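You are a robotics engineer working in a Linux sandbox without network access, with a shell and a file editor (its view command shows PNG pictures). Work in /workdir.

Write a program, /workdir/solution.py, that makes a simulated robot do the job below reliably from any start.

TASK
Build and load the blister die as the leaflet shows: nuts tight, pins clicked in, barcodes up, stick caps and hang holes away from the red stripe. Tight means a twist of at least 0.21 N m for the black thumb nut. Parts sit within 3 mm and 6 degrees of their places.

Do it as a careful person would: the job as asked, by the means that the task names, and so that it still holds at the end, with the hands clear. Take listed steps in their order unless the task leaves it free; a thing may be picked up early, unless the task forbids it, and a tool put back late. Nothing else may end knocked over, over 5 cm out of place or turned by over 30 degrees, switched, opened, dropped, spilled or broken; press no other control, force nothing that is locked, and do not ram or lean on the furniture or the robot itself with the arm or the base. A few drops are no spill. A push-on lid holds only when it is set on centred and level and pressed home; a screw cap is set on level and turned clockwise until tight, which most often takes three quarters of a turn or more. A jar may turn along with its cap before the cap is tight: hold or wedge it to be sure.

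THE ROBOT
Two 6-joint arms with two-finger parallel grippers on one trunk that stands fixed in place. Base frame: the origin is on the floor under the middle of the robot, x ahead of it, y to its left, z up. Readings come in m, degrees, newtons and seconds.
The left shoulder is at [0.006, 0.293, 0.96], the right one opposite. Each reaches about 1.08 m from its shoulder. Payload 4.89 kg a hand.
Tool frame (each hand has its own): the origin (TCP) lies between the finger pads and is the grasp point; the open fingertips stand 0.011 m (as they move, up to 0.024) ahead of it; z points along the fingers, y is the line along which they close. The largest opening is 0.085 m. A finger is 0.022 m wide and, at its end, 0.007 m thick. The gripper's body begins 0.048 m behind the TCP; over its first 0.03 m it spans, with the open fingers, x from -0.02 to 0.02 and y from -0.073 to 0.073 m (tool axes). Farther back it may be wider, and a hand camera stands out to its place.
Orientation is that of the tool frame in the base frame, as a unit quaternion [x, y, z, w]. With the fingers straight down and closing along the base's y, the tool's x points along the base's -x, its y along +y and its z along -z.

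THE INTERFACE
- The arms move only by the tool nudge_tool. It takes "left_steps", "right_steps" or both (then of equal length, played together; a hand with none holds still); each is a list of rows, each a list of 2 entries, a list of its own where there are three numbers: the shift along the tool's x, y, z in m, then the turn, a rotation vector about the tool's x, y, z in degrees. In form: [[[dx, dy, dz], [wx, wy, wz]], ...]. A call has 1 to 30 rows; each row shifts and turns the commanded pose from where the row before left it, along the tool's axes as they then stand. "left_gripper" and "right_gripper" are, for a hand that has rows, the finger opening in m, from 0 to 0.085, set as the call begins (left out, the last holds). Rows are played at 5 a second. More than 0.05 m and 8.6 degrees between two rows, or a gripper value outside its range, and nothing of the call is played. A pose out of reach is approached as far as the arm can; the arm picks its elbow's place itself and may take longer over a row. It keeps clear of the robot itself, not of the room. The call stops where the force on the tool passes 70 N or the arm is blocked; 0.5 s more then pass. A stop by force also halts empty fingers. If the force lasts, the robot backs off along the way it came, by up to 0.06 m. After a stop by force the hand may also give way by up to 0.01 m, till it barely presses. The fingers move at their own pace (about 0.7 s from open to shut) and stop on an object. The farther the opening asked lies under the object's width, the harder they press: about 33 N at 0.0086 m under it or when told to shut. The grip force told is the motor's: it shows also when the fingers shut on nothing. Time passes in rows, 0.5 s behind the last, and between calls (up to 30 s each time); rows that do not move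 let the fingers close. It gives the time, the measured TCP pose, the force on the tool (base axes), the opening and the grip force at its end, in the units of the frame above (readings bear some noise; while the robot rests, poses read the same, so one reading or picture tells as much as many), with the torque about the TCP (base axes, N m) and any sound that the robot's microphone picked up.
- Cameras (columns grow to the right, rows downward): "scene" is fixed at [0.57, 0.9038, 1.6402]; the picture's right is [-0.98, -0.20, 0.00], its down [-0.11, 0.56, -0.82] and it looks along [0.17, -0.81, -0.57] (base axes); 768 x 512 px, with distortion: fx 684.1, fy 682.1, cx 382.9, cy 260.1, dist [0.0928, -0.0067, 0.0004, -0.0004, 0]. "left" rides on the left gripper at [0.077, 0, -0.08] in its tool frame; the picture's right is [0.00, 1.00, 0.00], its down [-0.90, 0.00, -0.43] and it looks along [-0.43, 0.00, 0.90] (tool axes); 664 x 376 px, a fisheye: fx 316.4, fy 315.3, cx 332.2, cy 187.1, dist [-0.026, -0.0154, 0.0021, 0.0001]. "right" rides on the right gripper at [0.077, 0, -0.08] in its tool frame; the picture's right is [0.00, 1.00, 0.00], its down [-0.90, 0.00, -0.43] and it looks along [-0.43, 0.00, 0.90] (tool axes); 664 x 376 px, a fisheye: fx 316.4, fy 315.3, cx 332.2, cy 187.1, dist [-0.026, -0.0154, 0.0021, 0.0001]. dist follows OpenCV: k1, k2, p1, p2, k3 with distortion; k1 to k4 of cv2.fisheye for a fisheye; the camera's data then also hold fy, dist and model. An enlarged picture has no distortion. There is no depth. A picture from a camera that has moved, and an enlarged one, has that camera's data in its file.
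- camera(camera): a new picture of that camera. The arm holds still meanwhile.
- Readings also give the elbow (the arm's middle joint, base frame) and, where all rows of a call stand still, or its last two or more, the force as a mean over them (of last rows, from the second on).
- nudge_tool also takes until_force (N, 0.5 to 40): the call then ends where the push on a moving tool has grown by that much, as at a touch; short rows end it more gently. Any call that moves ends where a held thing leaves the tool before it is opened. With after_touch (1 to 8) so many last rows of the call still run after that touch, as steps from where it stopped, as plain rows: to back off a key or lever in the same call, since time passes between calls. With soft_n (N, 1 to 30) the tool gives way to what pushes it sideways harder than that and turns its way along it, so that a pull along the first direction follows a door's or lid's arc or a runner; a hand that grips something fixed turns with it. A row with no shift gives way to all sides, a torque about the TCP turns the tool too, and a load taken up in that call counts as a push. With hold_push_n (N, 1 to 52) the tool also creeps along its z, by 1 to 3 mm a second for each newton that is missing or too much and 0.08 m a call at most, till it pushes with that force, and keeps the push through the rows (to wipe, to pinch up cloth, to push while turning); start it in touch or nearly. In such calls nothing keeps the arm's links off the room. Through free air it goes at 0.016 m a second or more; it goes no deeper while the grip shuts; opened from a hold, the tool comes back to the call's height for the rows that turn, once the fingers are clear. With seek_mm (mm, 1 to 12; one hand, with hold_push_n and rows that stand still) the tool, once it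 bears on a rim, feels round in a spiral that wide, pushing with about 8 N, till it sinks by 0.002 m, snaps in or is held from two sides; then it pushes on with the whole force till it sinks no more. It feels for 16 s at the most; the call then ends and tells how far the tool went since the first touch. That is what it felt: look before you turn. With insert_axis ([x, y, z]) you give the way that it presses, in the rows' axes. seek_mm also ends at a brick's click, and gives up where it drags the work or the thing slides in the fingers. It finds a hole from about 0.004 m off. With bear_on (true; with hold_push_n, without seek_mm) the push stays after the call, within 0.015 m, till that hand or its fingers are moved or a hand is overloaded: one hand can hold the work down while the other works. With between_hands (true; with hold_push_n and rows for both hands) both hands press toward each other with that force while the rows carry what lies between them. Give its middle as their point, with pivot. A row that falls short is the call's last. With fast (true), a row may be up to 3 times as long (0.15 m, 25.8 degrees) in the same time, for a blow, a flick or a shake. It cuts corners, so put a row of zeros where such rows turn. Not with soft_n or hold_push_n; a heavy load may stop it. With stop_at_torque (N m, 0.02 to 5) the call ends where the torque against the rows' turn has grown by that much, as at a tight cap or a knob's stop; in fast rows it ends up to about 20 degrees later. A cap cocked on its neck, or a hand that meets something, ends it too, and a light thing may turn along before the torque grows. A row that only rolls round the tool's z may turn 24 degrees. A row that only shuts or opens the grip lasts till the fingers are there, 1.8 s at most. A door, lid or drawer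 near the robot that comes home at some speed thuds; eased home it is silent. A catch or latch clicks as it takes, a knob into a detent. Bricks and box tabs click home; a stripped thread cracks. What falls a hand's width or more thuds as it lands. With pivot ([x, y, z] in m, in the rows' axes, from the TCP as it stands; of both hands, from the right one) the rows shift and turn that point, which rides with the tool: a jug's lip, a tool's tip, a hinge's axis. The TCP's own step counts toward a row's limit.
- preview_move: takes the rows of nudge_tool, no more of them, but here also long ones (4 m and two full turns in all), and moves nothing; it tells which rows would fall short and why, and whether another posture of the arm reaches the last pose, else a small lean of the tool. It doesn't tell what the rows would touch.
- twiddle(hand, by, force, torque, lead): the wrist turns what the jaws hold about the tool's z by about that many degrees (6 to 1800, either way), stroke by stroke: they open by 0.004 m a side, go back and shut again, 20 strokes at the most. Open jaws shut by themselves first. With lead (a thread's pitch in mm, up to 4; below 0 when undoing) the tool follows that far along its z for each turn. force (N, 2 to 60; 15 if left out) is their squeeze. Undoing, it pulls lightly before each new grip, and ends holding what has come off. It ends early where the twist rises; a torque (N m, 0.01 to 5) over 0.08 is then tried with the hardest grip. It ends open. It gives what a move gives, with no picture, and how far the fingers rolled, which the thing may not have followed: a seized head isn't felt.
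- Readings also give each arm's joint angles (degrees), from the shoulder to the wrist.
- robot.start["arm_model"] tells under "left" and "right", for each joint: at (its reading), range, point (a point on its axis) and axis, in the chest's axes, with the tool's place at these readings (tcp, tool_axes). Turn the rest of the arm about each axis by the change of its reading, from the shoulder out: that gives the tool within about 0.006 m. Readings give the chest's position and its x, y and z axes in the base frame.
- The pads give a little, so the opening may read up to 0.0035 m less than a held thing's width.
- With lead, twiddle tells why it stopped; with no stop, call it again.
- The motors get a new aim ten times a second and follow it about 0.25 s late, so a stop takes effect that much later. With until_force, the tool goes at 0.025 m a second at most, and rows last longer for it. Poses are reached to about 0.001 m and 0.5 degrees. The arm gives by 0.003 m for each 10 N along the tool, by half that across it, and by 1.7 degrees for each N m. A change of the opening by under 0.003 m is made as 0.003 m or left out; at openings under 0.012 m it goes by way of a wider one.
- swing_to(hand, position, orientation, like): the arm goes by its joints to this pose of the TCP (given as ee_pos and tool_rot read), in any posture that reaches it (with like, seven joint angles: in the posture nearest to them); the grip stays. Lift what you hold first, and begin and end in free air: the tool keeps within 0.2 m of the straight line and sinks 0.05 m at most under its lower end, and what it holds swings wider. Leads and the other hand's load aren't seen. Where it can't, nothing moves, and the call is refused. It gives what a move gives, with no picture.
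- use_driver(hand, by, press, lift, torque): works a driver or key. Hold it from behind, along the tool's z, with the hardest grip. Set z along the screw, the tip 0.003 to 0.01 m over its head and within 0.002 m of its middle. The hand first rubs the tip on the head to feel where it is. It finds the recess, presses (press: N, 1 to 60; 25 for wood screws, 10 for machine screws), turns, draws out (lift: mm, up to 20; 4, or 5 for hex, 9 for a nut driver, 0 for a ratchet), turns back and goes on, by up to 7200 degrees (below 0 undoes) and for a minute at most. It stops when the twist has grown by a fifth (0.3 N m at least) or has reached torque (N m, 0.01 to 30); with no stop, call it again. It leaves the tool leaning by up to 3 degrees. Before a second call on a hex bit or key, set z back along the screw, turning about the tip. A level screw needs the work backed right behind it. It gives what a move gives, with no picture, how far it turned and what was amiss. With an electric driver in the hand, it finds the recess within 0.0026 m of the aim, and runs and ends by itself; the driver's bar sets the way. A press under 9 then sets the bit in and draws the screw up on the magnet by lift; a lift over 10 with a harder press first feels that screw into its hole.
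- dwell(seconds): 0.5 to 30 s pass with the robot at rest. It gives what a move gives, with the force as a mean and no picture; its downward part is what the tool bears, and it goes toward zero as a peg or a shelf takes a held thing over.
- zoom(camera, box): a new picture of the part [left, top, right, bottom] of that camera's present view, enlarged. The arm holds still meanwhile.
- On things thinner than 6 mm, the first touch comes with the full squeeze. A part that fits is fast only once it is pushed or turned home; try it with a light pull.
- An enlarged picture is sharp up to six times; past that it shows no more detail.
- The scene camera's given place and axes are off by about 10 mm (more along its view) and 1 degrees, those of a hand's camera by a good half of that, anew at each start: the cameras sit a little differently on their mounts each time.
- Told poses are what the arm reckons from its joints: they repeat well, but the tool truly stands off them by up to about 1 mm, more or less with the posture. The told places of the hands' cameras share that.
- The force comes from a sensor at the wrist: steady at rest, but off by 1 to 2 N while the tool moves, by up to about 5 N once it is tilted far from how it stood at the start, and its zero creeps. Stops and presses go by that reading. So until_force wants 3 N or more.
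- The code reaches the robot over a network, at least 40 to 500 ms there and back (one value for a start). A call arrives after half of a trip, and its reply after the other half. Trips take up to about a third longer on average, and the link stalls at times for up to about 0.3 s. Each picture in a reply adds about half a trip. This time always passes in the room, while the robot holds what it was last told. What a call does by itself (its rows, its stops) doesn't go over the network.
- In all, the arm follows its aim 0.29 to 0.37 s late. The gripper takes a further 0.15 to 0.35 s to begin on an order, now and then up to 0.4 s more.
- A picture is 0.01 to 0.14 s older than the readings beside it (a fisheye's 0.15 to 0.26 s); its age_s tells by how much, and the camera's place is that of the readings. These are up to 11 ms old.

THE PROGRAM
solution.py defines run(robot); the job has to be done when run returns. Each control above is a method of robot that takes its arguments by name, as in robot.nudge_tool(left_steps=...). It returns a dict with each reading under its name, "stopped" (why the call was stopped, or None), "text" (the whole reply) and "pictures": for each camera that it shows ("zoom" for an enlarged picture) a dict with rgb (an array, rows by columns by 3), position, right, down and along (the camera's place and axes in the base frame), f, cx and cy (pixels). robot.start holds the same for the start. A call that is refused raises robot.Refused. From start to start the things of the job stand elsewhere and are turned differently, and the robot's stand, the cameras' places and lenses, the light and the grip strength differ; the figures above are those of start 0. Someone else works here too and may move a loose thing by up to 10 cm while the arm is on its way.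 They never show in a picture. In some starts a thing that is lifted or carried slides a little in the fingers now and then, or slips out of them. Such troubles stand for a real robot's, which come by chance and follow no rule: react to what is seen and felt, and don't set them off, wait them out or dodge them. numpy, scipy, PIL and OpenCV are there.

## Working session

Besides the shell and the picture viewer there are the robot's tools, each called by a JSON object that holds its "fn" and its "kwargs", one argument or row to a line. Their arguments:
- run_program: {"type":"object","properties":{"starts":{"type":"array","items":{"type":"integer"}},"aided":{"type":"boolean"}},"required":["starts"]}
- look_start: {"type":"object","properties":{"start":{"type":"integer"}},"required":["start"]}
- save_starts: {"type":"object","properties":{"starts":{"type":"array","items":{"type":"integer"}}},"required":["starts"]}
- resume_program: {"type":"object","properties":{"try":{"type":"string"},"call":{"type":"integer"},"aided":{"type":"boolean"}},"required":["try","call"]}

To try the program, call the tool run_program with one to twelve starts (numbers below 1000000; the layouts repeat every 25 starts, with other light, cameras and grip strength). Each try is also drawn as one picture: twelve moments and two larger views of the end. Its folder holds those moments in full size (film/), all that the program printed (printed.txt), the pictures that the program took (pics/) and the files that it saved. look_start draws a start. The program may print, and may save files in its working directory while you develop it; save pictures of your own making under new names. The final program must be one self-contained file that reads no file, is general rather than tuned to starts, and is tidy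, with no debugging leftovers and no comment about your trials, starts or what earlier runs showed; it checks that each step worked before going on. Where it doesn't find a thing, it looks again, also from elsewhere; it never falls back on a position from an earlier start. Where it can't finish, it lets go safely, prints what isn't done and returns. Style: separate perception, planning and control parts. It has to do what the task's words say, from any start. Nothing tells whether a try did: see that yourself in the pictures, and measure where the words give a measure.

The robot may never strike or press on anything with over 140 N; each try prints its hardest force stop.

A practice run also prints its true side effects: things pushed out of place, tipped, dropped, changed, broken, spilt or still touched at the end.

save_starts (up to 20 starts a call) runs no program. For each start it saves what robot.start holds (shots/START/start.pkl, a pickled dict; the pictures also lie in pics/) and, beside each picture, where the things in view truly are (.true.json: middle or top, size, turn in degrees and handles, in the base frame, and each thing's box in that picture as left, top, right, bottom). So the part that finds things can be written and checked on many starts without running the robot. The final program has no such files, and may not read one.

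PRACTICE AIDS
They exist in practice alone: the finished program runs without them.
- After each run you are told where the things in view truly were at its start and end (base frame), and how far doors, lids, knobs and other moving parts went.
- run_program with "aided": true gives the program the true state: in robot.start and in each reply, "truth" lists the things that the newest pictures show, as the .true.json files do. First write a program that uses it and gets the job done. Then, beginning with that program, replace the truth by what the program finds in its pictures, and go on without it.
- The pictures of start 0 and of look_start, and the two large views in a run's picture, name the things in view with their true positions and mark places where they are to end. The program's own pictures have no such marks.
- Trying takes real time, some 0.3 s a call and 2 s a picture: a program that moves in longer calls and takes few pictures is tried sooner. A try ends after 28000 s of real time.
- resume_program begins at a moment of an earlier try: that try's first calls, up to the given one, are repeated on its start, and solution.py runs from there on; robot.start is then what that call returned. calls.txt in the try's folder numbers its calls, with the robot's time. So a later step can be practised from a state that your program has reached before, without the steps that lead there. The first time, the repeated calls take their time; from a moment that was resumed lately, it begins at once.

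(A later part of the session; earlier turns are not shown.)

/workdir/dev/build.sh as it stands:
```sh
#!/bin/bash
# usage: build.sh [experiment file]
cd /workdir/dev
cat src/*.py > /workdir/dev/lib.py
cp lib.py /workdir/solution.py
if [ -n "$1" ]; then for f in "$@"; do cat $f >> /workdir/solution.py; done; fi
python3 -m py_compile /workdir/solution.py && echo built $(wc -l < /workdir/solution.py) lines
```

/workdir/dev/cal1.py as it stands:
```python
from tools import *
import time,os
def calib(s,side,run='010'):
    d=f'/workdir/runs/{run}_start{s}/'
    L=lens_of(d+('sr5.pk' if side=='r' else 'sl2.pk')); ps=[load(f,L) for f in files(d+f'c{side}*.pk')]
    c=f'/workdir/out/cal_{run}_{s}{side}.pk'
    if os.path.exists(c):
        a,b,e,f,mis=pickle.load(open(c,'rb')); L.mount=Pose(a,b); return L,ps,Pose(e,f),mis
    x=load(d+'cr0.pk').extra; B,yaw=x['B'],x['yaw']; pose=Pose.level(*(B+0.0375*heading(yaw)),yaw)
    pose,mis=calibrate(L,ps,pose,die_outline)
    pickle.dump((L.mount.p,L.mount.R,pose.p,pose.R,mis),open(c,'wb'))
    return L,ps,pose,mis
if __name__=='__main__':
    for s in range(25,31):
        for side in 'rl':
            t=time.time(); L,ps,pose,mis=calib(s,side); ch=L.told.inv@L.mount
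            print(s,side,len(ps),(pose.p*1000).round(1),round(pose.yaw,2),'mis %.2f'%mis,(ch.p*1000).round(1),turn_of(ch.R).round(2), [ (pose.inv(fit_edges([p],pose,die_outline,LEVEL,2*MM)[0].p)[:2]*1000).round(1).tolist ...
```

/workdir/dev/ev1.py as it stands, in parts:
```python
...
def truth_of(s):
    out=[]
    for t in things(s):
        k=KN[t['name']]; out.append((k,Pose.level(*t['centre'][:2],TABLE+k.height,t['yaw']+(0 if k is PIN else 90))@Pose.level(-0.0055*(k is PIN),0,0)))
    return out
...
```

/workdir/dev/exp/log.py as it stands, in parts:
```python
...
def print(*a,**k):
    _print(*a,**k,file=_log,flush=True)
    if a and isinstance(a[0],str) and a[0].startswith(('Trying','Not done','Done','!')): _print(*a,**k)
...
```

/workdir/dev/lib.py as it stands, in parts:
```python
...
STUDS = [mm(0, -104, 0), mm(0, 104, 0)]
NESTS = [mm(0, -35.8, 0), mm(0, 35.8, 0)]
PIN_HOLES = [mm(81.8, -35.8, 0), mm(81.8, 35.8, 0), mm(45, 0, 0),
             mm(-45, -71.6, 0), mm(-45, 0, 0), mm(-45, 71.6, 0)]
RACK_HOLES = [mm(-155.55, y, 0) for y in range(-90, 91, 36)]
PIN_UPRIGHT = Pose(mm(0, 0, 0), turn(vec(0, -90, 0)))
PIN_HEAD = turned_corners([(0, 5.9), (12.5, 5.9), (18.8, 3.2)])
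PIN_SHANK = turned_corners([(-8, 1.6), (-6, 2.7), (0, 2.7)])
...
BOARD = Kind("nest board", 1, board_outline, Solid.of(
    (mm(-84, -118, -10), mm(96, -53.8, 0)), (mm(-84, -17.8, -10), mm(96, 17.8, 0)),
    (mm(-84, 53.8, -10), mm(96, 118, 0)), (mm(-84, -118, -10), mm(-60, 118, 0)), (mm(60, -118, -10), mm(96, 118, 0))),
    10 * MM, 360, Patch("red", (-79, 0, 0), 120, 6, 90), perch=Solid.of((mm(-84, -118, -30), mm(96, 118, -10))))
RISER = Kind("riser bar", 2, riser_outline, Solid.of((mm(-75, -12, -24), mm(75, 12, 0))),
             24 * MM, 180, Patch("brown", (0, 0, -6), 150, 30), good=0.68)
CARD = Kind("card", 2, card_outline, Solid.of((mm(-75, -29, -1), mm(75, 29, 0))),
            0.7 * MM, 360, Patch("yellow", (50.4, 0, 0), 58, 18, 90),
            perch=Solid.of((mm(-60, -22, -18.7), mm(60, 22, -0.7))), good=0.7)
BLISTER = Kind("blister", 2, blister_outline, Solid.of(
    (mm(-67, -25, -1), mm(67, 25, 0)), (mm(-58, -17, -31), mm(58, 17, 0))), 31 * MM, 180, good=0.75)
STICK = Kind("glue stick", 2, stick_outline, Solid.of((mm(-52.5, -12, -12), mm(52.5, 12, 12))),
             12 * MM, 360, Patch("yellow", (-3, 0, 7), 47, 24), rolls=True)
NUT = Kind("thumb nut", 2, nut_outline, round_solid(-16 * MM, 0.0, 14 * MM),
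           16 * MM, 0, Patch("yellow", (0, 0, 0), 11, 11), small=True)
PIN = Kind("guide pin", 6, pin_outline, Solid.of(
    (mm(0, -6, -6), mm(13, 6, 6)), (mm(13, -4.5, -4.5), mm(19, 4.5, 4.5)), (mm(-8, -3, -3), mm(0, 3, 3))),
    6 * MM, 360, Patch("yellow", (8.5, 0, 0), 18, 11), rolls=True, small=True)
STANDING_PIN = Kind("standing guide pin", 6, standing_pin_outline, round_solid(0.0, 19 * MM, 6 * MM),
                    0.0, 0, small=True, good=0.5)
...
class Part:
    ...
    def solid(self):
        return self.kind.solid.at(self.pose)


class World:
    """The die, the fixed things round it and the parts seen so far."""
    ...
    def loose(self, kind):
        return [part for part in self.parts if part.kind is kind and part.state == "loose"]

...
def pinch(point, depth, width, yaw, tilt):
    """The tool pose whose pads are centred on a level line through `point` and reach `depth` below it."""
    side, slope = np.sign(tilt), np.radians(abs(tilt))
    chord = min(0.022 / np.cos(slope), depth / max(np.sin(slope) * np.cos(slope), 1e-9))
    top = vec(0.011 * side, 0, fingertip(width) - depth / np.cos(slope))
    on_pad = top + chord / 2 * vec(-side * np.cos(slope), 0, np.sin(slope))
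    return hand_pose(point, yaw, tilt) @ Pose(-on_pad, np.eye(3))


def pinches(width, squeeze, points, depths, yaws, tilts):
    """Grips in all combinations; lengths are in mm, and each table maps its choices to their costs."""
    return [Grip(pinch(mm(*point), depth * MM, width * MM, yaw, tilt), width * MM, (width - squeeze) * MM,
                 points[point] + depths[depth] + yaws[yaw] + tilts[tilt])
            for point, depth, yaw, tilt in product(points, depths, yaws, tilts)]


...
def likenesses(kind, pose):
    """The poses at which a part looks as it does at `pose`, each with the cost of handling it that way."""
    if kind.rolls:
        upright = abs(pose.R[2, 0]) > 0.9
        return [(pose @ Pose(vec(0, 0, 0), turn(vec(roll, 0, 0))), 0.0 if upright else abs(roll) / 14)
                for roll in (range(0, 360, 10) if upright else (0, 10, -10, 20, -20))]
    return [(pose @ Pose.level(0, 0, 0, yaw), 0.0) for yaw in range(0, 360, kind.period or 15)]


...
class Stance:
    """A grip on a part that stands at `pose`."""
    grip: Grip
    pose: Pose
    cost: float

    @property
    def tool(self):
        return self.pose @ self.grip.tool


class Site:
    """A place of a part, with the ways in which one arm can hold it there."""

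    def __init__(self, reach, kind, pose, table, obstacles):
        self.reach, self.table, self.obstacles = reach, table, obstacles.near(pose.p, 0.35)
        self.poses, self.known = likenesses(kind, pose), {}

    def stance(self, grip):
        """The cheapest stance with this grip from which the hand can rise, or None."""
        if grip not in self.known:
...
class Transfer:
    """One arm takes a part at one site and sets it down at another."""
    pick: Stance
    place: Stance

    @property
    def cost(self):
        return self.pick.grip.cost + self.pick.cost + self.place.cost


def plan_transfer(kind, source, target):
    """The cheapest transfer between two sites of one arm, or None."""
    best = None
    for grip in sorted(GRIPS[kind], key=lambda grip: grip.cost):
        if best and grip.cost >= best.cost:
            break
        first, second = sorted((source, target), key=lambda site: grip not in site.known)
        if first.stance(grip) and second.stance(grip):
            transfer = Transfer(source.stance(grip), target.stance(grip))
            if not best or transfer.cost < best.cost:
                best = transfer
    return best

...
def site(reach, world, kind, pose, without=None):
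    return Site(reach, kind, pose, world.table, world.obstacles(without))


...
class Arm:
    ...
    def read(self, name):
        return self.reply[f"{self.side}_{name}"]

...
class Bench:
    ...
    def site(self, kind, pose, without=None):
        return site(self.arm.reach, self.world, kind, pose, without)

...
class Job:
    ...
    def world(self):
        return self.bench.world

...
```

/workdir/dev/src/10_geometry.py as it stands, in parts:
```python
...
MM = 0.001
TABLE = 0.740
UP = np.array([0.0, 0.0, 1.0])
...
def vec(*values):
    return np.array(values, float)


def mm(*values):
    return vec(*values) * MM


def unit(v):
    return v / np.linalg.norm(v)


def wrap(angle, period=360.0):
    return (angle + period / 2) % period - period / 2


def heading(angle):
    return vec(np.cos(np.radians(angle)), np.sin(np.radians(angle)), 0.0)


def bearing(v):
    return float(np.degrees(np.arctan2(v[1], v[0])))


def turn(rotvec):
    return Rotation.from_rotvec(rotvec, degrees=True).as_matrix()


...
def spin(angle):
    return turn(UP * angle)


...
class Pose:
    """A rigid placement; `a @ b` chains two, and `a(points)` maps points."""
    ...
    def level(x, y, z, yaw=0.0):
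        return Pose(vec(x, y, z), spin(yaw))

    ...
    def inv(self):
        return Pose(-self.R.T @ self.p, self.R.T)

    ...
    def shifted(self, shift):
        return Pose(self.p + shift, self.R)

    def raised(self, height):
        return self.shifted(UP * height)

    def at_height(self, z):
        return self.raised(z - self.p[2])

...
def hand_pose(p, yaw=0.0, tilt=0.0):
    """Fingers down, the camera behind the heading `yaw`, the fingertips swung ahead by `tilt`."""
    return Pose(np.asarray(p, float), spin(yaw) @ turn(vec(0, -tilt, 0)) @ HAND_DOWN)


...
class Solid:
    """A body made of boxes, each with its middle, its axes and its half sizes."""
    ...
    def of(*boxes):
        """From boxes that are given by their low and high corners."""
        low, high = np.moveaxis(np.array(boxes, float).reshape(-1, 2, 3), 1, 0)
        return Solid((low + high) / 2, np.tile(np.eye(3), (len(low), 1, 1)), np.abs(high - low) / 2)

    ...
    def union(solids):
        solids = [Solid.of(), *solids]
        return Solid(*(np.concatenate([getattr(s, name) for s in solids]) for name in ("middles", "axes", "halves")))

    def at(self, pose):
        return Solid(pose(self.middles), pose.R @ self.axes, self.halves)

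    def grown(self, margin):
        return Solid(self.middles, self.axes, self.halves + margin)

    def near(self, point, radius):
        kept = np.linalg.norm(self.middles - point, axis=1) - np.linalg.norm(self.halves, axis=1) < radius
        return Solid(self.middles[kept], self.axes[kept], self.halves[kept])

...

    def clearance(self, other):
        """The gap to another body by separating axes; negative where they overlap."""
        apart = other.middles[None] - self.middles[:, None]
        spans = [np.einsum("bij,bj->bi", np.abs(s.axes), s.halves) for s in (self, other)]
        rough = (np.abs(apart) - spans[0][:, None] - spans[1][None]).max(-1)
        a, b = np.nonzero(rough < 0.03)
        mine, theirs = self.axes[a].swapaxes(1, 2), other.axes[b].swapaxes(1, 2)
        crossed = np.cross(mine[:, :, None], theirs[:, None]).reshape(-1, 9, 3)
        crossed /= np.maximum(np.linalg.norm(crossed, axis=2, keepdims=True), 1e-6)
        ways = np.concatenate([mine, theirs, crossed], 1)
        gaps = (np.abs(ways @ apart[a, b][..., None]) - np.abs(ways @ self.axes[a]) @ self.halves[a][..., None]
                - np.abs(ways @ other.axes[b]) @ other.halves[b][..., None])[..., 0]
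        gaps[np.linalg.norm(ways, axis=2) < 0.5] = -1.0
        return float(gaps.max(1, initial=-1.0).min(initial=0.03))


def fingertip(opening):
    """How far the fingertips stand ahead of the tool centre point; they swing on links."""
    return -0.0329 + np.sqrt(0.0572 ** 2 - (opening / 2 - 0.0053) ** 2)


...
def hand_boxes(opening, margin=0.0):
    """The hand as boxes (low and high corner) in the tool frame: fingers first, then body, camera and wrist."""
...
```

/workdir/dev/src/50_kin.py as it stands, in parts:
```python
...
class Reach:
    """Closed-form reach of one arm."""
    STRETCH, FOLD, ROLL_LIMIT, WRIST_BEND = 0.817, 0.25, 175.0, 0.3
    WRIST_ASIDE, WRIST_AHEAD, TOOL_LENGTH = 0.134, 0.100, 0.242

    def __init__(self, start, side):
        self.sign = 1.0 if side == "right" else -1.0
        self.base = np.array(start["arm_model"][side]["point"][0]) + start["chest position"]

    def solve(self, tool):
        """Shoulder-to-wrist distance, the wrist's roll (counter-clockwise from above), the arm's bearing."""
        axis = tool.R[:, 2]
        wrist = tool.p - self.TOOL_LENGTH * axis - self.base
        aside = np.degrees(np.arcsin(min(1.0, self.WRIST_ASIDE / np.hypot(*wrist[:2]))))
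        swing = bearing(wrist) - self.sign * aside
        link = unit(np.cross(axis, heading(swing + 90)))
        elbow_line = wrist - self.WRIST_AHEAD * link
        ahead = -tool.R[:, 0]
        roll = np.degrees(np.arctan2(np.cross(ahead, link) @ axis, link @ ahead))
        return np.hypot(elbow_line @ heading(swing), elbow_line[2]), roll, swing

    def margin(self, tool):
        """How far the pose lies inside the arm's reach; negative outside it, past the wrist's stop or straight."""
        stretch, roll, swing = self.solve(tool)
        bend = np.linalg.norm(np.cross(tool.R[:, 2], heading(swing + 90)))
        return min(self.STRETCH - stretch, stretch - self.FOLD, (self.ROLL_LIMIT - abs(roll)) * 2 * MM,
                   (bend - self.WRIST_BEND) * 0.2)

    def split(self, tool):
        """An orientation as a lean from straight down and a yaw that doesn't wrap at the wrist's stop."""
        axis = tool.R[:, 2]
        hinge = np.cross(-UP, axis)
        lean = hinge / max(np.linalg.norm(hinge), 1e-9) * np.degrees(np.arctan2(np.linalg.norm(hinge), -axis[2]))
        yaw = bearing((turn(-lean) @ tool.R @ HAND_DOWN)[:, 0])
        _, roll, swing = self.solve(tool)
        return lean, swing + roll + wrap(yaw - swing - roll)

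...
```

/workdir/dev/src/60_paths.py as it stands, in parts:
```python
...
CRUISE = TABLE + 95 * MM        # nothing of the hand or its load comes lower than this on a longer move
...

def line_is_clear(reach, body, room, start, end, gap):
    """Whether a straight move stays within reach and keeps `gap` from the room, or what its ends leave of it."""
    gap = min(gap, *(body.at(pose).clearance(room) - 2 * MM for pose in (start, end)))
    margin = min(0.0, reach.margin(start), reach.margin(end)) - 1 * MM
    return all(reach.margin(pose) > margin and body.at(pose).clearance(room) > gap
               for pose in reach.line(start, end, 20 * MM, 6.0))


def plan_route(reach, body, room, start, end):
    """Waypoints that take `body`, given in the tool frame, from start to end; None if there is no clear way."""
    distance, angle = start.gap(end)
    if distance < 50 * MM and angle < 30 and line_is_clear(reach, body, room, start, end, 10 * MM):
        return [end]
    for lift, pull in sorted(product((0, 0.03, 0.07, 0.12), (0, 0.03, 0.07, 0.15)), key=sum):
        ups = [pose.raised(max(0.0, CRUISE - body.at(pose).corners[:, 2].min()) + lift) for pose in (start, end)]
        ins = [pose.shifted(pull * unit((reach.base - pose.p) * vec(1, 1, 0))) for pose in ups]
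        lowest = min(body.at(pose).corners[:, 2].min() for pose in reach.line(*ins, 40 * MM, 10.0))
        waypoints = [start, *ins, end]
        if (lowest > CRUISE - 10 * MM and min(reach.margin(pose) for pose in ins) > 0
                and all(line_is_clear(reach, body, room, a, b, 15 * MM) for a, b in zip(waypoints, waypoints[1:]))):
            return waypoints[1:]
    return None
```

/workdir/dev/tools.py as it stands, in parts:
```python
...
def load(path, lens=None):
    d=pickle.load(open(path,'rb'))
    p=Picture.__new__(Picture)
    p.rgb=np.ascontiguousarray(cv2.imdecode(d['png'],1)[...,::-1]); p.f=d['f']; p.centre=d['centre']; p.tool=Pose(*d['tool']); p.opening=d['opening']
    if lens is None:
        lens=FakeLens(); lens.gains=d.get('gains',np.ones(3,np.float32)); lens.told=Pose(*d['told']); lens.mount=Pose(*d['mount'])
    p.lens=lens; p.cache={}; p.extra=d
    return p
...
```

```bash
cd /workdir/dev; python3 - <<'E'
p='src/50_kin.py'; s=open(p).read()
s=s.replace("0.817, 0.25, 175.0, 0.3\n","0.817, 0.25, 175.0, 0.42\n")
s=s.replace('''    def solve(self, tool):
        """Shoulder-to-wrist distance, the wrist's roll (counter-clockwise from above), the arm's bearing."""
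        axis = tool.R[:, 2]
        wrist = tool.p - self.TOOL_LENGTH * axis - self.base
        aside = np.degrees(np.arcsin(min(1.0, self.WRIST_ASIDE / np.hypot(*wrist[:2]))))
        swing = bearing(wrist) - self.sign * aside
        link = unit(np.cross(axis, heading(swing + 90)))
        elbow_line = wrist - self.WRIST_AHEAD * link
        ahead = -tool.R[:, 0]
        roll = np.degrees(np.arctan2(np.cross(ahead, link) @ axis, link @ ahead))
        return np.hypot(elbow_line @ heading(swing), elbow_line[2]), roll, swing
''','''    def wrist(self, tool):
        """The wrist's middle, the direction of the link that leads to it, and the arm's bearing."""
        middle = tool.p - self.TOOL_LENGTH * tool.R[:, 2]
        aside = np.degrees(np.arcsin(min(1.0, self.WRIST_ASIDE / np.hypot(*(middle - self.base)[:2]))))
        swing = bearing(middle - self.base) - self.sign * aside
        return middle, unit(cross(tool.R[:, 2], heading(swing + 90))), swing

    def solve(self, tool):
        """Shoulder-to-forearm-end distance, the wrist's roll (counter-clockwise from above), the arm's bearing."""
        middle, link, swing = self.wrist(tool)
        line, ahead = middle - self.WRIST_AHEAD * link - self.base, -tool.R[:, 0]
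        roll = np.degrees(np.arctan2(cross(ahead, link) @ tool.R[:, 2], link @ ahead))
        return np.hypot(line @ heading(swing), line[2]), roll, swing

    def with_wrist(self, body, tool):
        """A body that rides with the tool, set at that pose; with the wrist's housings if they come low."""
        if tool.lean < 35:
            return body.at(tool)
        middle, link, swing = self.wrist(tool)
        inward = -self.sign * heading(swing + 90)
        housings = self.HOUSINGS.at(Pose(middle, np.stack([link, inward, cross(link, inward)], 1)))
        return Solid.union([body.at(tool), housings])
''')
s=s.replace('''0.134, 0.100, 0.242
''','''0.134, 0.100, 0.242
    HOUSINGS = Solid.of((mm(-160, -42, -42), mm(50, 42, 42)), (mm(-145, -60, -45), mm(-55, 190, 45)))
''')
s=s.replace("np.cross(tool.R[:, 2], heading(swing + 90)))\n        return min","cross(tool.R[:, 2], heading(swing + 90)))\n        return min")
s=s.replace("hinge = np.cross(-UP, axis)","hinge = cross(-UP, axis)")
open(p,'w').write(s)

p='src/10_geometry.py'; s=open(p).read()
s=s.replace('''def wrap(angle''','''def cross(a, b):
    return vec(a[1] * b[2] - a[2] * b[1], a[2] * b[0] - a[0] * b[2], a[0] * b[1] - a[1] * b[0])


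def wrap(angle''')
s=s.replace('''    def clearance(self, other):''','''    def hides(self, points, eye):
        """Whether the body stands between each point and the eye."""
        lines = eye - points
        lines /= np.linalg.norm(lines, axis=-1, keepdims=True)
        rays = points[..., None, :] + np.arange(2 * MM, 80 * MM, 3 * MM)[:, None] * lines[..., None, :]
        return self.distance(rays).min(-1) < 0

    def top(self, point):
        """The height of the body's top under a point; that of the table where it has none."""
        heights = np.arange(TABLE + 0.5 * MM, TABLE + 80 * MM, MM)
        inside = self.distance(point * vec(1, 1, 0) + np.outer(heights, UP)) < 0
        return heights[inside].max(initial=TABLE - 0.5 * MM) + 0.5 * MM

    def clearance(self, other):''')
open(p,'w').write(s)
E
cat > src/55_grips.py <<'E'

# ----------------------------------------------------------------------------
# Planning: grips
# ----------------------------------------------------------------------------

PLAY = 6 * MM                   # how much wider than a part the fingers stand before they shut and after they let go
HOVER = 60 * MM                 # how high over a grip the hand looks, and how far it then moves straight down and up
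LAST_LOOK = 25 * MM             # the height of its last look on the way down
CAMERA = mm(77, 0, -80)


@dataclass(frozen=True, eq=False)
class Grip:
    tool: Pose                  # in the part's frame
    width: float                # of the part between the pads
    shut: float                 # the opening asked for while it is held
    cost: float
    exact: bool = True          # otherwise it only serves to lay the part somewhere else
    grounded: bool = False      # whether the fingertips go down till they touch what the part lies on


def pinch(point, depth, width, yaw, tilt):
    """The tool pose whose pads are centred on a level line through `point` and reach `depth` below it."""
    side, slope = np.sign(tilt), np.radians(abs(tilt))
    chord = min(0.022 / np.cos(slope), depth / max(np.sin(slope) * np.cos(slope), 1e-9))
    top = vec(0.011 * side, 0, fingertip(width) - depth / np.cos(slope))
    on_pad = top + chord / 2 * vec(-side * np.cos(slope), 0, np.sin(slope))
    return hand_pose(point, yaw, tilt) @ Pose(-on_pad, np.eye(3))


def pinches(width, squeeze, points, depths, yaws, tilts, **traits):
    """Grips in all combinations; lengths are in mm, and each table maps its choices to their costs."""
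    return [Grip(pinch(mm(*point), depth * MM, width * MM, yaw, tilt), width * MM, (width - squeeze) * MM,
                 points[point] + depths[depth] + yaws[yaw] + tilts[tilt], **traits)
            for point, depth, yaw, tilt in product(points, depths, yaws, tilts)]


def pin_grips():
    """Grips that leave most of a pin's shank free, then those at any skew that get it away from a wall."""
    grips, depth = [], {5.9: 0}
    for grip in pinches(11.8, 11, {(0, 0, 0): 0}, depth, {180: 0}, {12: 0.2, 16: 0, 20: 0.2, 24: 0.8}, grounded=True):
        start = Solid.of(*hand_boxes(grip.width)[:1]).at(grip.tool).corners[:, 0].min()
        grips.append(replace(grip, tool=grip.tool.shifted(vec(-2.5 * MM - start, 0, 0))))
    corners = np.concatenate([PIN_HEAD, PIN_SHANK]) / MM
    for yaw in range(0, 360, 15):
        ahead, across = heading(yaw), heading(yaw + 90)
        low, high = (corners @ across).min(), (corners @ across).max()
        skew = abs(wrap(yaw, 180))
        middle = (low + high) / 2 * across + 5.4 * ahead[0] * ahead
        points = {tuple(middle + shift * ahead): 1 + abs(shift) / 4 + (2.5 if 0 < skew < 90 else skew / 60)
                  for shift in (0, -3, 3, -5.5, 5.5) + ((-8, 8) if skew < 50 else ())}
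        grips += pinches(high - low, high - low - 0.8, points, depth, {yaw: 0}, SLANTS, exact=False, grounded=True)
    return grips


EITHER_WAY = {0: 0, 180: 0}
SLANTS = {tilt: abs(tilt) / 20 for tilt in (0, 10, -10, 20, -20, 28, -30, -40)}
GRIPS = {
    RISER: pinches(24, 12, {(0, 0, -12): 0, (-20, 0, -12): 1.5, (20, 0, -12): 1.5}, {7: 0, -2: 2}, EITHER_WAY, SLANTS),
    BOARD: pinches(35.6, 12, {(7, 0, -5): 0}, {3.5: 0}, EITHER_WAY, SLANTS),
    NUT: pinches(28, 12, {(0, 0, -8): 0, (0, 0, -2): 2}, {4.5: 0}, {0: 0}, SLANTS),
    PIN: pin_grips(),
    STANDING_PIN: pinches(11.8, 11, {(0, 0, 8): 0}, {5: 0}, {0: 0}, SLANTS),
    STICK: pinches(24, 4, {(0, 0, 0): 0}, {3.5: 0}, EITHER_WAY, SLANTS),
    BLISTER: pinches(50, 4, {(0, 0, -0.5): 0, (-15, 0, -0.5): 1, (15, 0, -0.5): 1}, {4: 0}, EITHER_WAY, SLANTS),
    CARD: pinches(58, 2.5, {(0, 0, -0.3): 0, (-15, 0, -0.3): 1, (15, 0, -0.3): 1}, {4: 0}, EITHER_WAY, SLANTS),
}


def likenesses(kind, pose):
    """The poses at which a part looks as it does at `pose`, each with the cost of handling it that way."""
    if kind is STICK:
        return [(pose @ Pose(vec(0, 0, 0), turn(vec(roll, 0, 0))), abs(roll) / 14) for roll in (0, 10, -10, 20, -20)]
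    upright = kind.period == 0 or abs(pose.R[2, 0]) > 0.9
    return [(Pose(pose.p, spin(yaw) @ pose.R), 0.0) for yaw in range(0, 360, 12 if upright else kind.period)]


@dataclass(frozen=True, eq=False)
class Stance:
    """A grip on a part that stands at `pose`."""
    grip: Grip
    pose: Pose
    cost: float

    @property
    def tool(self):
        return self.pose @ self.grip.tool


class Site:
    """A place of a part, with the ways in which one arm can hold it there."""

    def __init__(self, reach, world, kind, pose, without=None, exact=False):
        self.reach, self.kind, self.pose = reach, kind, pose
        self.table, self.obstacles = world.table, world.obstacles(without).near(pose.p, 0.5)
        self.grips = sorted((grip for grip in GRIPS[kind] if grip.exact or not exact), key=lambda grip: grip.cost)
        self.poses, self.known = likenesses(kind, pose), {}

    def stance(self, grip):
        """The cheapest stance with this grip, or None."""
        if grip not in self.known:
            self.known[grip] = next(self.stances(grip), None)
        return self.known[grip]

    def stances(self, grip):
        """The stances with this grip from which the hand can rise, the cheapest first."""
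        hand, clear = Solid.of(*hand_boxes(grip.width + PLAY)), []
        for stance in sorted(self.within_reach(grip), key=lambda stance: stance.cost):
            while clear and clear[0].cost <= stance.cost:
                yield clear.pop(0)
            gap = self.gap(hand, stance)
            if gap > 0.8 * MM:
                blind = self.obstacles.hides(stance.pose.p + UP * 4 * MM, stance.tool.raised(LAST_LOOK)(CAMERA))
                clear.append(replace(stance, cost=stance.cost + max(0.0, 2 - gap / (3 * MM)) + 1.5 * blind))
                clear.sort(key=lambda stance: stance.cost)
        yield from clear

    def within_reach(self, grip):
        for pose, cost in self.poses:
            tool = pose @ grip.tool
            margin = min(self.reach.margin(tool), self.reach.margin(tool.raised(HOVER)))
            if margin > 3 * MM:
                roll = abs(self.reach.solve(tool)[1])
                yield Stance(grip, pose, cost + roll / 180 + max(0.0, 1 - margin / (25 * MM)))

    def gap(self, hand, stance):
        """The least gap to other things on the way up from a stance; 0 if the table is in the way."""
        hand, gap = self.reach.with_wrist(hand, stance.tool.raised(stance.grip.grounded * MM)), 1.0
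        if hand.clearance(self.table) < 0.8 * MM:
            return 0.0
        for rise in (0, HOVER / 3, HOVER):
            if gap > 0:
                gap = min(gap, hand.at(Pose(UP * rise, np.eye(3))).clearance(self.obstacles))
        return gap


@dataclass(frozen=True, eq=False)
class Transfer:
    """One arm takes a part at one site and sets it down at another."""
    pick: Stance
    place: Stance

    @property
    def cost(self):
        return self.pick.grip.cost + self.pick.cost + self.place.cost


def plan_transfer(source, target):
    """The cheapest transfer between two sites of one arm, or None."""
    best = None
    for grip in target.grips:
        if best and grip.cost >= best.cost:
            break
        first, second = sorted((source, target), key=lambda site: grip not in site.known)
        if first.stance(grip) and second.stance(grip):
            transfer = Transfer(source.stance(grip), target.stance(grip))
            if not best or transfer.cost < best.cost:
                best = transfer
    return best
E
cat > src/57_relay.py <<'E'

# ----------------------------------------------------------------------------
# Planning: handing a part on by way of the table
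# ----------------------------------------------------------------------------

def free_places(world, part):
    """Poses on the bare table for a part, the handiest first."""
    kind, obstacles = part.kind, world.obstacles(part)
    side = np.sign(world.die.inv(part.pose.p)[1])
    spots = [mm(x, y, 0) for x in range(-200, 120, 25) for y in range(-500, 501, 25)]
    spots.sort(key=lambda spot: np.linalg.norm(spot - mm(-150, 200 * side, 0)))
    yaws = sorted(range(-180, 180, 30), key=abs) if kind.period else [0]
    on_table = world.table.grown(mm(-30, -150, 100))
    for spot in spots:
        middle = world.die(spot) * vec(1, 1, 0) + UP * (TABLE + kind.height)
        if obstacles.distance(middle) > 30 * MM and on_table.distance(middle) < -min(kind.solid.halves[0, 0], 0.03):
            for pose in (Pose(middle, world.die.R @ spin(yaw)) for yaw in yaws if -90 <= yaw < 90 or kind.period > 180):
                if kind.solid.at(pose).clearance(obstacles) > 12 * MM:
                    yield pose


def plan_relay(reaches, world, part, targets, tries=150):
    """Which arm takes the part to a place from which the first arm can get it to a target, and that site; or None."""
    sources = [Site(reach, world, part.kind, part.pose, part) for reach in reaches]
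    able = [source for source in sources if any(source.stance(grip) for grip in source.grips)]
    plans = []
    for pose in islice(free_places(world, part), tries if able else 0):
        stops = {reach: Site(reach, world, part.kind, pose, part) for reach in reaches}
        onward = next(filter(None, (plan_transfer(stops[reaches[0]], target) for target in targets)), None)
        for source in able if onward else []:
            if transfer := plan_transfer(source, stops[source.reach]):
                plans.append((transfer.cost + onward.cost, stops[source.reach]))
        if len(plans) >= 12:
            break
    return min(plans, key=lambda plan: plan[0])[1] if plans else None
E
python3 - <<'E'
p='/workdir/dev/src/60_paths.py'; s=open(p).read()
i=s.index('def line_is_clear')
s=s[:i]+'''def line_is_clear(reach, body, room, start, end, gap):
    """Whether a straight move stays within reach and keeps `gap` from the room, or what its ends leave of it."""
    gap = min(gap, *(reach.with_wrist(body, pose).clearance(room) - 2 * MM for pose in (start, end)))
    margin = min(0.0, reach.margin(start), reach.margin(end)) - 1 * MM
    return all(reach.margin(pose) > margin and reach.with_wrist(body, pose).clearance(room) > gap
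               for pose in reach.line(start, end, 20 * MM, 6.0))


def routes(reach, body, room, start, end):
    """Lists of waypoints that take `body`, given in the tool frame, from start to end by a clear way."""
    distance, angle = start.gap(end)
    if distance < 50 * MM and angle < 30 and line_is_clear(reach, body, room, start, end, 10 * MM):
        yield [end]
    for lift, pull in sorted(product((0, 0.03, 0.07, 0.12), (0, 0.03, 0.07, 0.15)), key=sum):
        ups = [pose.raised(max(0.0, CRUISE - body.at(pose).corners[:, 2].min()) + lift) for pose in (start, end)]
        ins = [pose.shifted(pull * unit((reach.base - pose.p) * vec(1, 1, 0))) for pose in ups]
        lowest = min(body.at(pose).corners[:, 2].min() for pose in reach.line(*ins, 40 * MM, 10.0))
        waypoints = [start, *ins, end]
        if (lowest > CRUISE - 10 * MM and min(reach.margin(pose) for pose in ins) > 0
                and all(line_is_clear(reach, body, room, a, b, 15 * MM) for a, b in zip(waypoints, waypoints[1:]))):
            yield waypoints[1:]
'''
open(p,'w').write(s)
E
cat > pl1.py <<'E'
from ev1 import *
import time,sys
START=pickle.load(open('/workdir/shots/0/start.pkl','rb'))
class A:
    def __init__(s,side): s.reach=Reach(START,side); s.side=side
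R,L=A('right'),A('left')
DIES={s:(x,y) for (x,y),ss in {(.855,-.2):(0,1,3,9,16,17,19,21,22,23),(.805,-.25):(2,4,5,7,11,12,14,20),(.805,-.2):(6,8,13,15,24),(.805,-.3):(10,),(.905,-.2):(18,)}.items() for s in ss}
def truth_world(s):
    W=World(Pose.level(*DIES[s],0.752))
    for k,P in truth_of(s):
        if k is BOARD: P=P@Pose.level(-0.006,0,0)
        if k.perch: P=P.at_height(W.heights(k)[0])
        W.parts.append(Part(k,P))
        if k.perch: W.fixtures.append(k.perch.at(P))
    wall = Solid.of((mm(0,-220,0), mm(200,220,300)))
    far=max([W.die.inv(q.solid.corners)[:,0].max() for q in W.parts if abs(W.die.inv(q.pose.p)[1])<0.2]+[0.16])+0.01
    W.backdrop=wall.at(W.die@Pose(vec(far,0,-0.012),turn(vec(0,18,0))))
    return W
SEATS=[(PIN,None) for h in RACK_HOLES]+[(RISER,Pose.level(*(h+mm(0,0,24)))) for h in STUDS]+[(BOARD,Pose.level(0,0,0.034))]+[(NUT,Pose.level(*(h+mm(0,0,58)))) for h in STUDS[:1]]\
  +[(STANDING_PIN,Pose.level(*(h+mm(0,0,34)))) for h in PIN_HOLES]+[(BLISTER,Pose.level(*(h+mm(0,0,39.5)))) for h in NESTS]+[(STICK,Pose.level(*(h+mm(0,0,41)))) for h in NESTS]+[(CARD,Pose.level(*(h+mm(0,0,40.3)))) for h in NESTS]
if __name__=='__main__':
  for s in map(int,sys.argv[1:]):
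    W=truth_world(s); out=[]; t0=time.time(); holes=list(RACK_HOLES)
    for kind,seat in SEATS:
        goals=[W.die@seat] if seat else [W.die@Pose(h+mm(0,0,3.5),PIN_UPRIGHT.R) for h in holes]
        tg=[Site(R.reach,W,kind,g,exact=True) for g in goals]
        src={p:Site(R.reach,W,kind,p.pose,p) for p in W.loose(kind)}; n=kind.name.split()[-1][:3]
        if not src: continue
        for k,tgt in enumerate(tg):
            good=[x for x in [(plan_transfer(src[p],tgt),p) for p in src] if x[0]]
            if good: break
        if good:
            pl,p=min(good,key=lambda x:x[0].cost)
            if pl.cost>4.5: out.append(f'{n}{pl.cost:.1f}')
        else:
            k=0
            for p in src:
                t=time.time(); r=plan_relay([R.reach,L.reach],W,p,tg)
                if r:
                    tr=plan_transfer(Site(r.reach,W,kind,p.pose,p),r)
                    out.append(f'{n}[{"r" if r.reach is R.reach else "l"}{tr.cost:.1f} {time.time()-t:.0f}s]'); break
            else: out.append(f'{n}[FAIL {(W.die.inv(p.pose.p)*1000).round()[:2]} {p.pose.yaw:.0f}]')
        goal=goals[k]; p.pose=goal; p.state='home'
        if kind is PIN: holes.pop(k); p.kind=STANDING_PIN; p.pose=Pose(goal.p-mm(0,0,3.5),np.eye(3)); p.state='loose'
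        if kind in(BLISTER,STICK,CARD): p.pose=p.pose.raised(-0.0045 if kind is not STICK else -0.024)
    print(s,W.die.p[:2],'%.0fs'%(time.time()-t0),' '.join(out),flush=True)
E
./build.sh; (python3 pl1.py 0 1 2 3 4 5 6 7 8 9 10 11 12 > ../out/p0.txt 2>&1 & python3 pl1.py 13 14 15 16 17 18 19 20 21 22 23 24 > ../out/p1.txt 2>&1; wait); cat ../out/p0.txt ../out/p1.txt
```

```text
built 1682 lines
0 [ 0.855 -0.2  ] 7s pin[r5.9 2s] pin[r3.8 1s] boa[l1.8 0s]
1 [ 0.855 -0.2  ] 6s pin[l2.9 0s] pin[r3.1 1s] boa[l1.3 0s]
2 [ 0.805 -0.25 ] 6s pin[r4.6 1s] pin[r2.1 0s] pin[r5.0 1s]
3 [ 0.855 -0.2  ] 6s pin[r5.7 1s] pin[r4.7 1s]
4 [ 0.805 -0.25 ] 5s pin[r4.8 1s]
5 [ 0.805 -0.25 ] 5s pin[l3.2 0s] pin[r4.2 1s] boa[l1.4 0s]
6 [ 0.805 -0.2  ] 7s pin[l6.0 1s] pin[r6.9 1s]
7 [ 0.805 -0.25 ] 6s pin[r3.8 1s] pin[r6.1 1s]
8 [ 0.805 -0.2  ] 7s pin[r2.1 0s] pin[r4.6 1s] pin[r2.5 0s] pin[FAIL [-90. -30.] 97]
9 [ 0.855 -0.2  ] 6s pin[l1.4 0s] pin[r4.1 1s] pin[r5.6 2s] boa[l1.9 0s]
10 [ 0.805 -0.3  ] 9s pin[r4.7 1s] pin[l3.3 1s] pin[r4.5 1s] pin[FAIL [ -11. -209.] 87]
11 [ 0.805 -0.25 ] 6s pin[r6.5 1s] pin[r1.1 0s] car[FAIL [ 108. -138.] 32]
12 [ 0.805 -0.25 ] 6s pin[r1.6 0s] pin[r2.6 0s] pin[r3.0 1s]
13 [ 0.805 -0.2  ] 6s pin[r5.2 1s] pin[r3.8 1s]
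14 [ 0.805 -0.25 ] 7s pin[r6.1 2s] pin[r2.5 0s] pin[r5.0 1s]
15 [ 0.805 -0.2  ] 8s pin[r3.5 1s] pin[r7.6 1s] pin[FAIL [-97.  40.] 69]
16 [ 0.855 -0.2  ] 6s pin[r4.9 1s] pin[r3.4 1s] boa[l2.2 0s]
17 [ 0.855 -0.2  ] 5s pin[r2.8 0s] pin[r4.2 1s] boa[l1.4 0s]
18 [ 0.905 -0.2  ] 6s pin[r4.4 1s] pin[r4.8 1s] pin[FAIL [-91. -31.] -85] boa[l2.8 0s]
19 [ 0.855 -0.2  ] 5s pin[r5.9 1s] boa[l2.0 0s]
20 [ 0.805 -0.25 ] 5s pin[r3.2 0s] pin[r4.5 1s] pin[l1.5 0s] pin[r1.8 0s]
21 [ 0.855 -0.2  ] 7s pin5.1 pin[r5.7 1s] pin[r3.9 0s] pin[r3.4 1s] pin[r1.9 0s] pin[r6.5 1s]
22 [ 0.855 -0.2  ] 6s pin[r6.6 1s] pin[r5.4 1s] boa[l2.5 0s]
23 [ 0.855 -0.2  ] 4s pin4.8 boa[l1.9 0s] nut4.8
24 [ 0.805 -0.2  ] 6s pin[l7.9 1s]
```

```bash
cd /workdir/dev; ls -la . src exp; wc -l src/*.py; cat build.sh
```

```text
.:
total 184
drwxr-xr-x 4 agent agent  4096 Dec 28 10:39 .
drwxr-xr-x 9 agent agent  4096 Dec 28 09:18 ..
-rw-r--r-- 1 agent agent  2453 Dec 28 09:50 ba.py
-rw-r--r-- 1 agent agent  2060 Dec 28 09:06 base0.py
-rwxr-xr-x 1 agent agent   305 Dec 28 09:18 build.sh
-rw-r--r-- 1 agent agent  1003 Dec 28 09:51 cal1.py
-rw-r--r-- 1 agent agent  2310 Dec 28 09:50 cal2.py
-rw-r--r-- 1 agent agent  2620 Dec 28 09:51 cal3.py
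-rw-r--r-- 1 agent agent  1073 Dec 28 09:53 cal4.py
-rw-r--r-- 1 agent agent  1282 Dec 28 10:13 dies.py
-rw-r--r-- 1 agent agent  2603 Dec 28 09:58 ev1.py
-rw-r--r-- 1 agent agent  1415 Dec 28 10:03 ev2.py
drwxr-xr-x 2 agent agent  4096 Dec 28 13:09 exp
-rw-r--r-- 1 agent agent  1266 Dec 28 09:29 geo1.py
-rw-r--r-- 1 agent agent  2934 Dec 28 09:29 geo2.py
-rw-r--r-- 1 agent agent  1098 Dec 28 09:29 geo3.py
-rw-r--r-- 1 agent agent  1186 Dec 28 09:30 geo4.py
-rw-r--r-- 1 agent agent  1788 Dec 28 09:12 kin0.py
-rw-r--r-- 1 agent agent 78656 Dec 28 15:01 lib.py
-rw-r--r-- 1 agent agent   786 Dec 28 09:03 montage.py
-rw-r--r-- 1 agent agent  2819 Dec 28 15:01 pl1.py
-rw-r--r-- 1 agent agent   531 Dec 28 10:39 show.py
drwxr-xr-x 2 agent agent  4096 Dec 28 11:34 src
-rw-r--r-- 1 agent agent   780 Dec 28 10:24 st.py
-rw-r--r-- 1 agent agent   454 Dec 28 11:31 t.py
-rw-r--r-- 1 agent agent  3540 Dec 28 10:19 tools.py

exp:
total 52
drwxr-xr-x 2 agent agent 4096 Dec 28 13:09 .
drwxr-xr-x 4 agent agent 4096 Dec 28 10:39 ..
-rw-r--r-- 1 agent agent 2140 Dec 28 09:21 calib0.py
-rw-r--r-- 1 agent agent 3381 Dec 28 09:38 data1.py
-rw-r--r-- 1 agent agent 3756 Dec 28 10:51 dbg.py
-rw-r--r-- 1 agent agent 1486 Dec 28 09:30 grip1.py
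-rw-r--r-- 1 agent agent 3508 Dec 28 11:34 log.py
-rw-r--r-- 1 agent agent 1299 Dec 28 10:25 m1.py
-rw-r--r-- 1 agent agent 1145 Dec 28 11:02 m2.py
-rw-r--r-- 1 agent agent 1530 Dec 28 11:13 m3.py
-rw-r--r-- 1 agent agent 2536 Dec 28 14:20 m4.py
-rw-r--r-- 1 agent agent  412 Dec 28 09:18 survey.py
-rw-r--r-- 1 agent agent  255 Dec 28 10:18 sv.py

src:
total 112
drwxr-xr-x 2 agent agent  4096 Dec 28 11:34 .
drwxr-xr-x 4 agent agent  4096 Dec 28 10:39 ..
-rw-r--r-- 1 agent agent   431 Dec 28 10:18 00_header.py
-rw-r--r-- 1 agent agent  7143 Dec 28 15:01 10_geometry.py
-rw-r--r-- 1 agent agent  4693 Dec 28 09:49 20_camera.py
-rw-r--r-- 1 agent agent  9048 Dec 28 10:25 30_fit.py
-rw-r--r-- 1 agent agent  6487 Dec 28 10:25 35_parts.py
-rw-r--r-- 1 agent agent  5892 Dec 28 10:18 40_find.py
-rw-r--r-- 1 agent agent  6387 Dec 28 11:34 45_world.py
-rw-r--r-- 1 agent agent  3598 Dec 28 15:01 50_kin.py
-rw-r--r-- 1 agent agent  7627 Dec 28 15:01 55_grips.py
-rw-r--r-- 1 agent agent  2099 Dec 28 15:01 57_relay.py
-rw-r--r-- 1 agent agent  2478 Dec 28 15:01 60_paths.py
-rw-r--r-- 1 agent agent  4625 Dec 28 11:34 70_control.py
-rw-r--r-- 1 agent agent 11545 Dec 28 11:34 75_handling.py
-rw-r--r-- 1 agent agent  6603 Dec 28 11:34 80_job.py
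   14 src/00_header.py
  198 src/10_geometry.py
  103 src/20_camera.py
  188 src/30_fit.py
  131 src/35_parts.py
  110 src/40_find.py
  130 src/45_world.py
   64 src/50_kin.py
  159 src/55_grips.py
   35 src/57_relay.py
   42 src/60_paths.py
  109 src/70_control.py
  237 src/75_handling.py
  162 src/80_job.py
 1682 total
#!/bin/bash
# usage: build.sh [experiment file]
cd /workdir/dev
cat src/*.py > /workdir/dev/lib.py
cp lib.py /workdir/solution.py
if [ -n "$1" ]; then for f in "$@"; do cat $f >> /workdir/solution.py; done; fi
python3 -m py_compile /workdir/solution.py && echo built $(wc -l < /workdir/solution.py) lines
```

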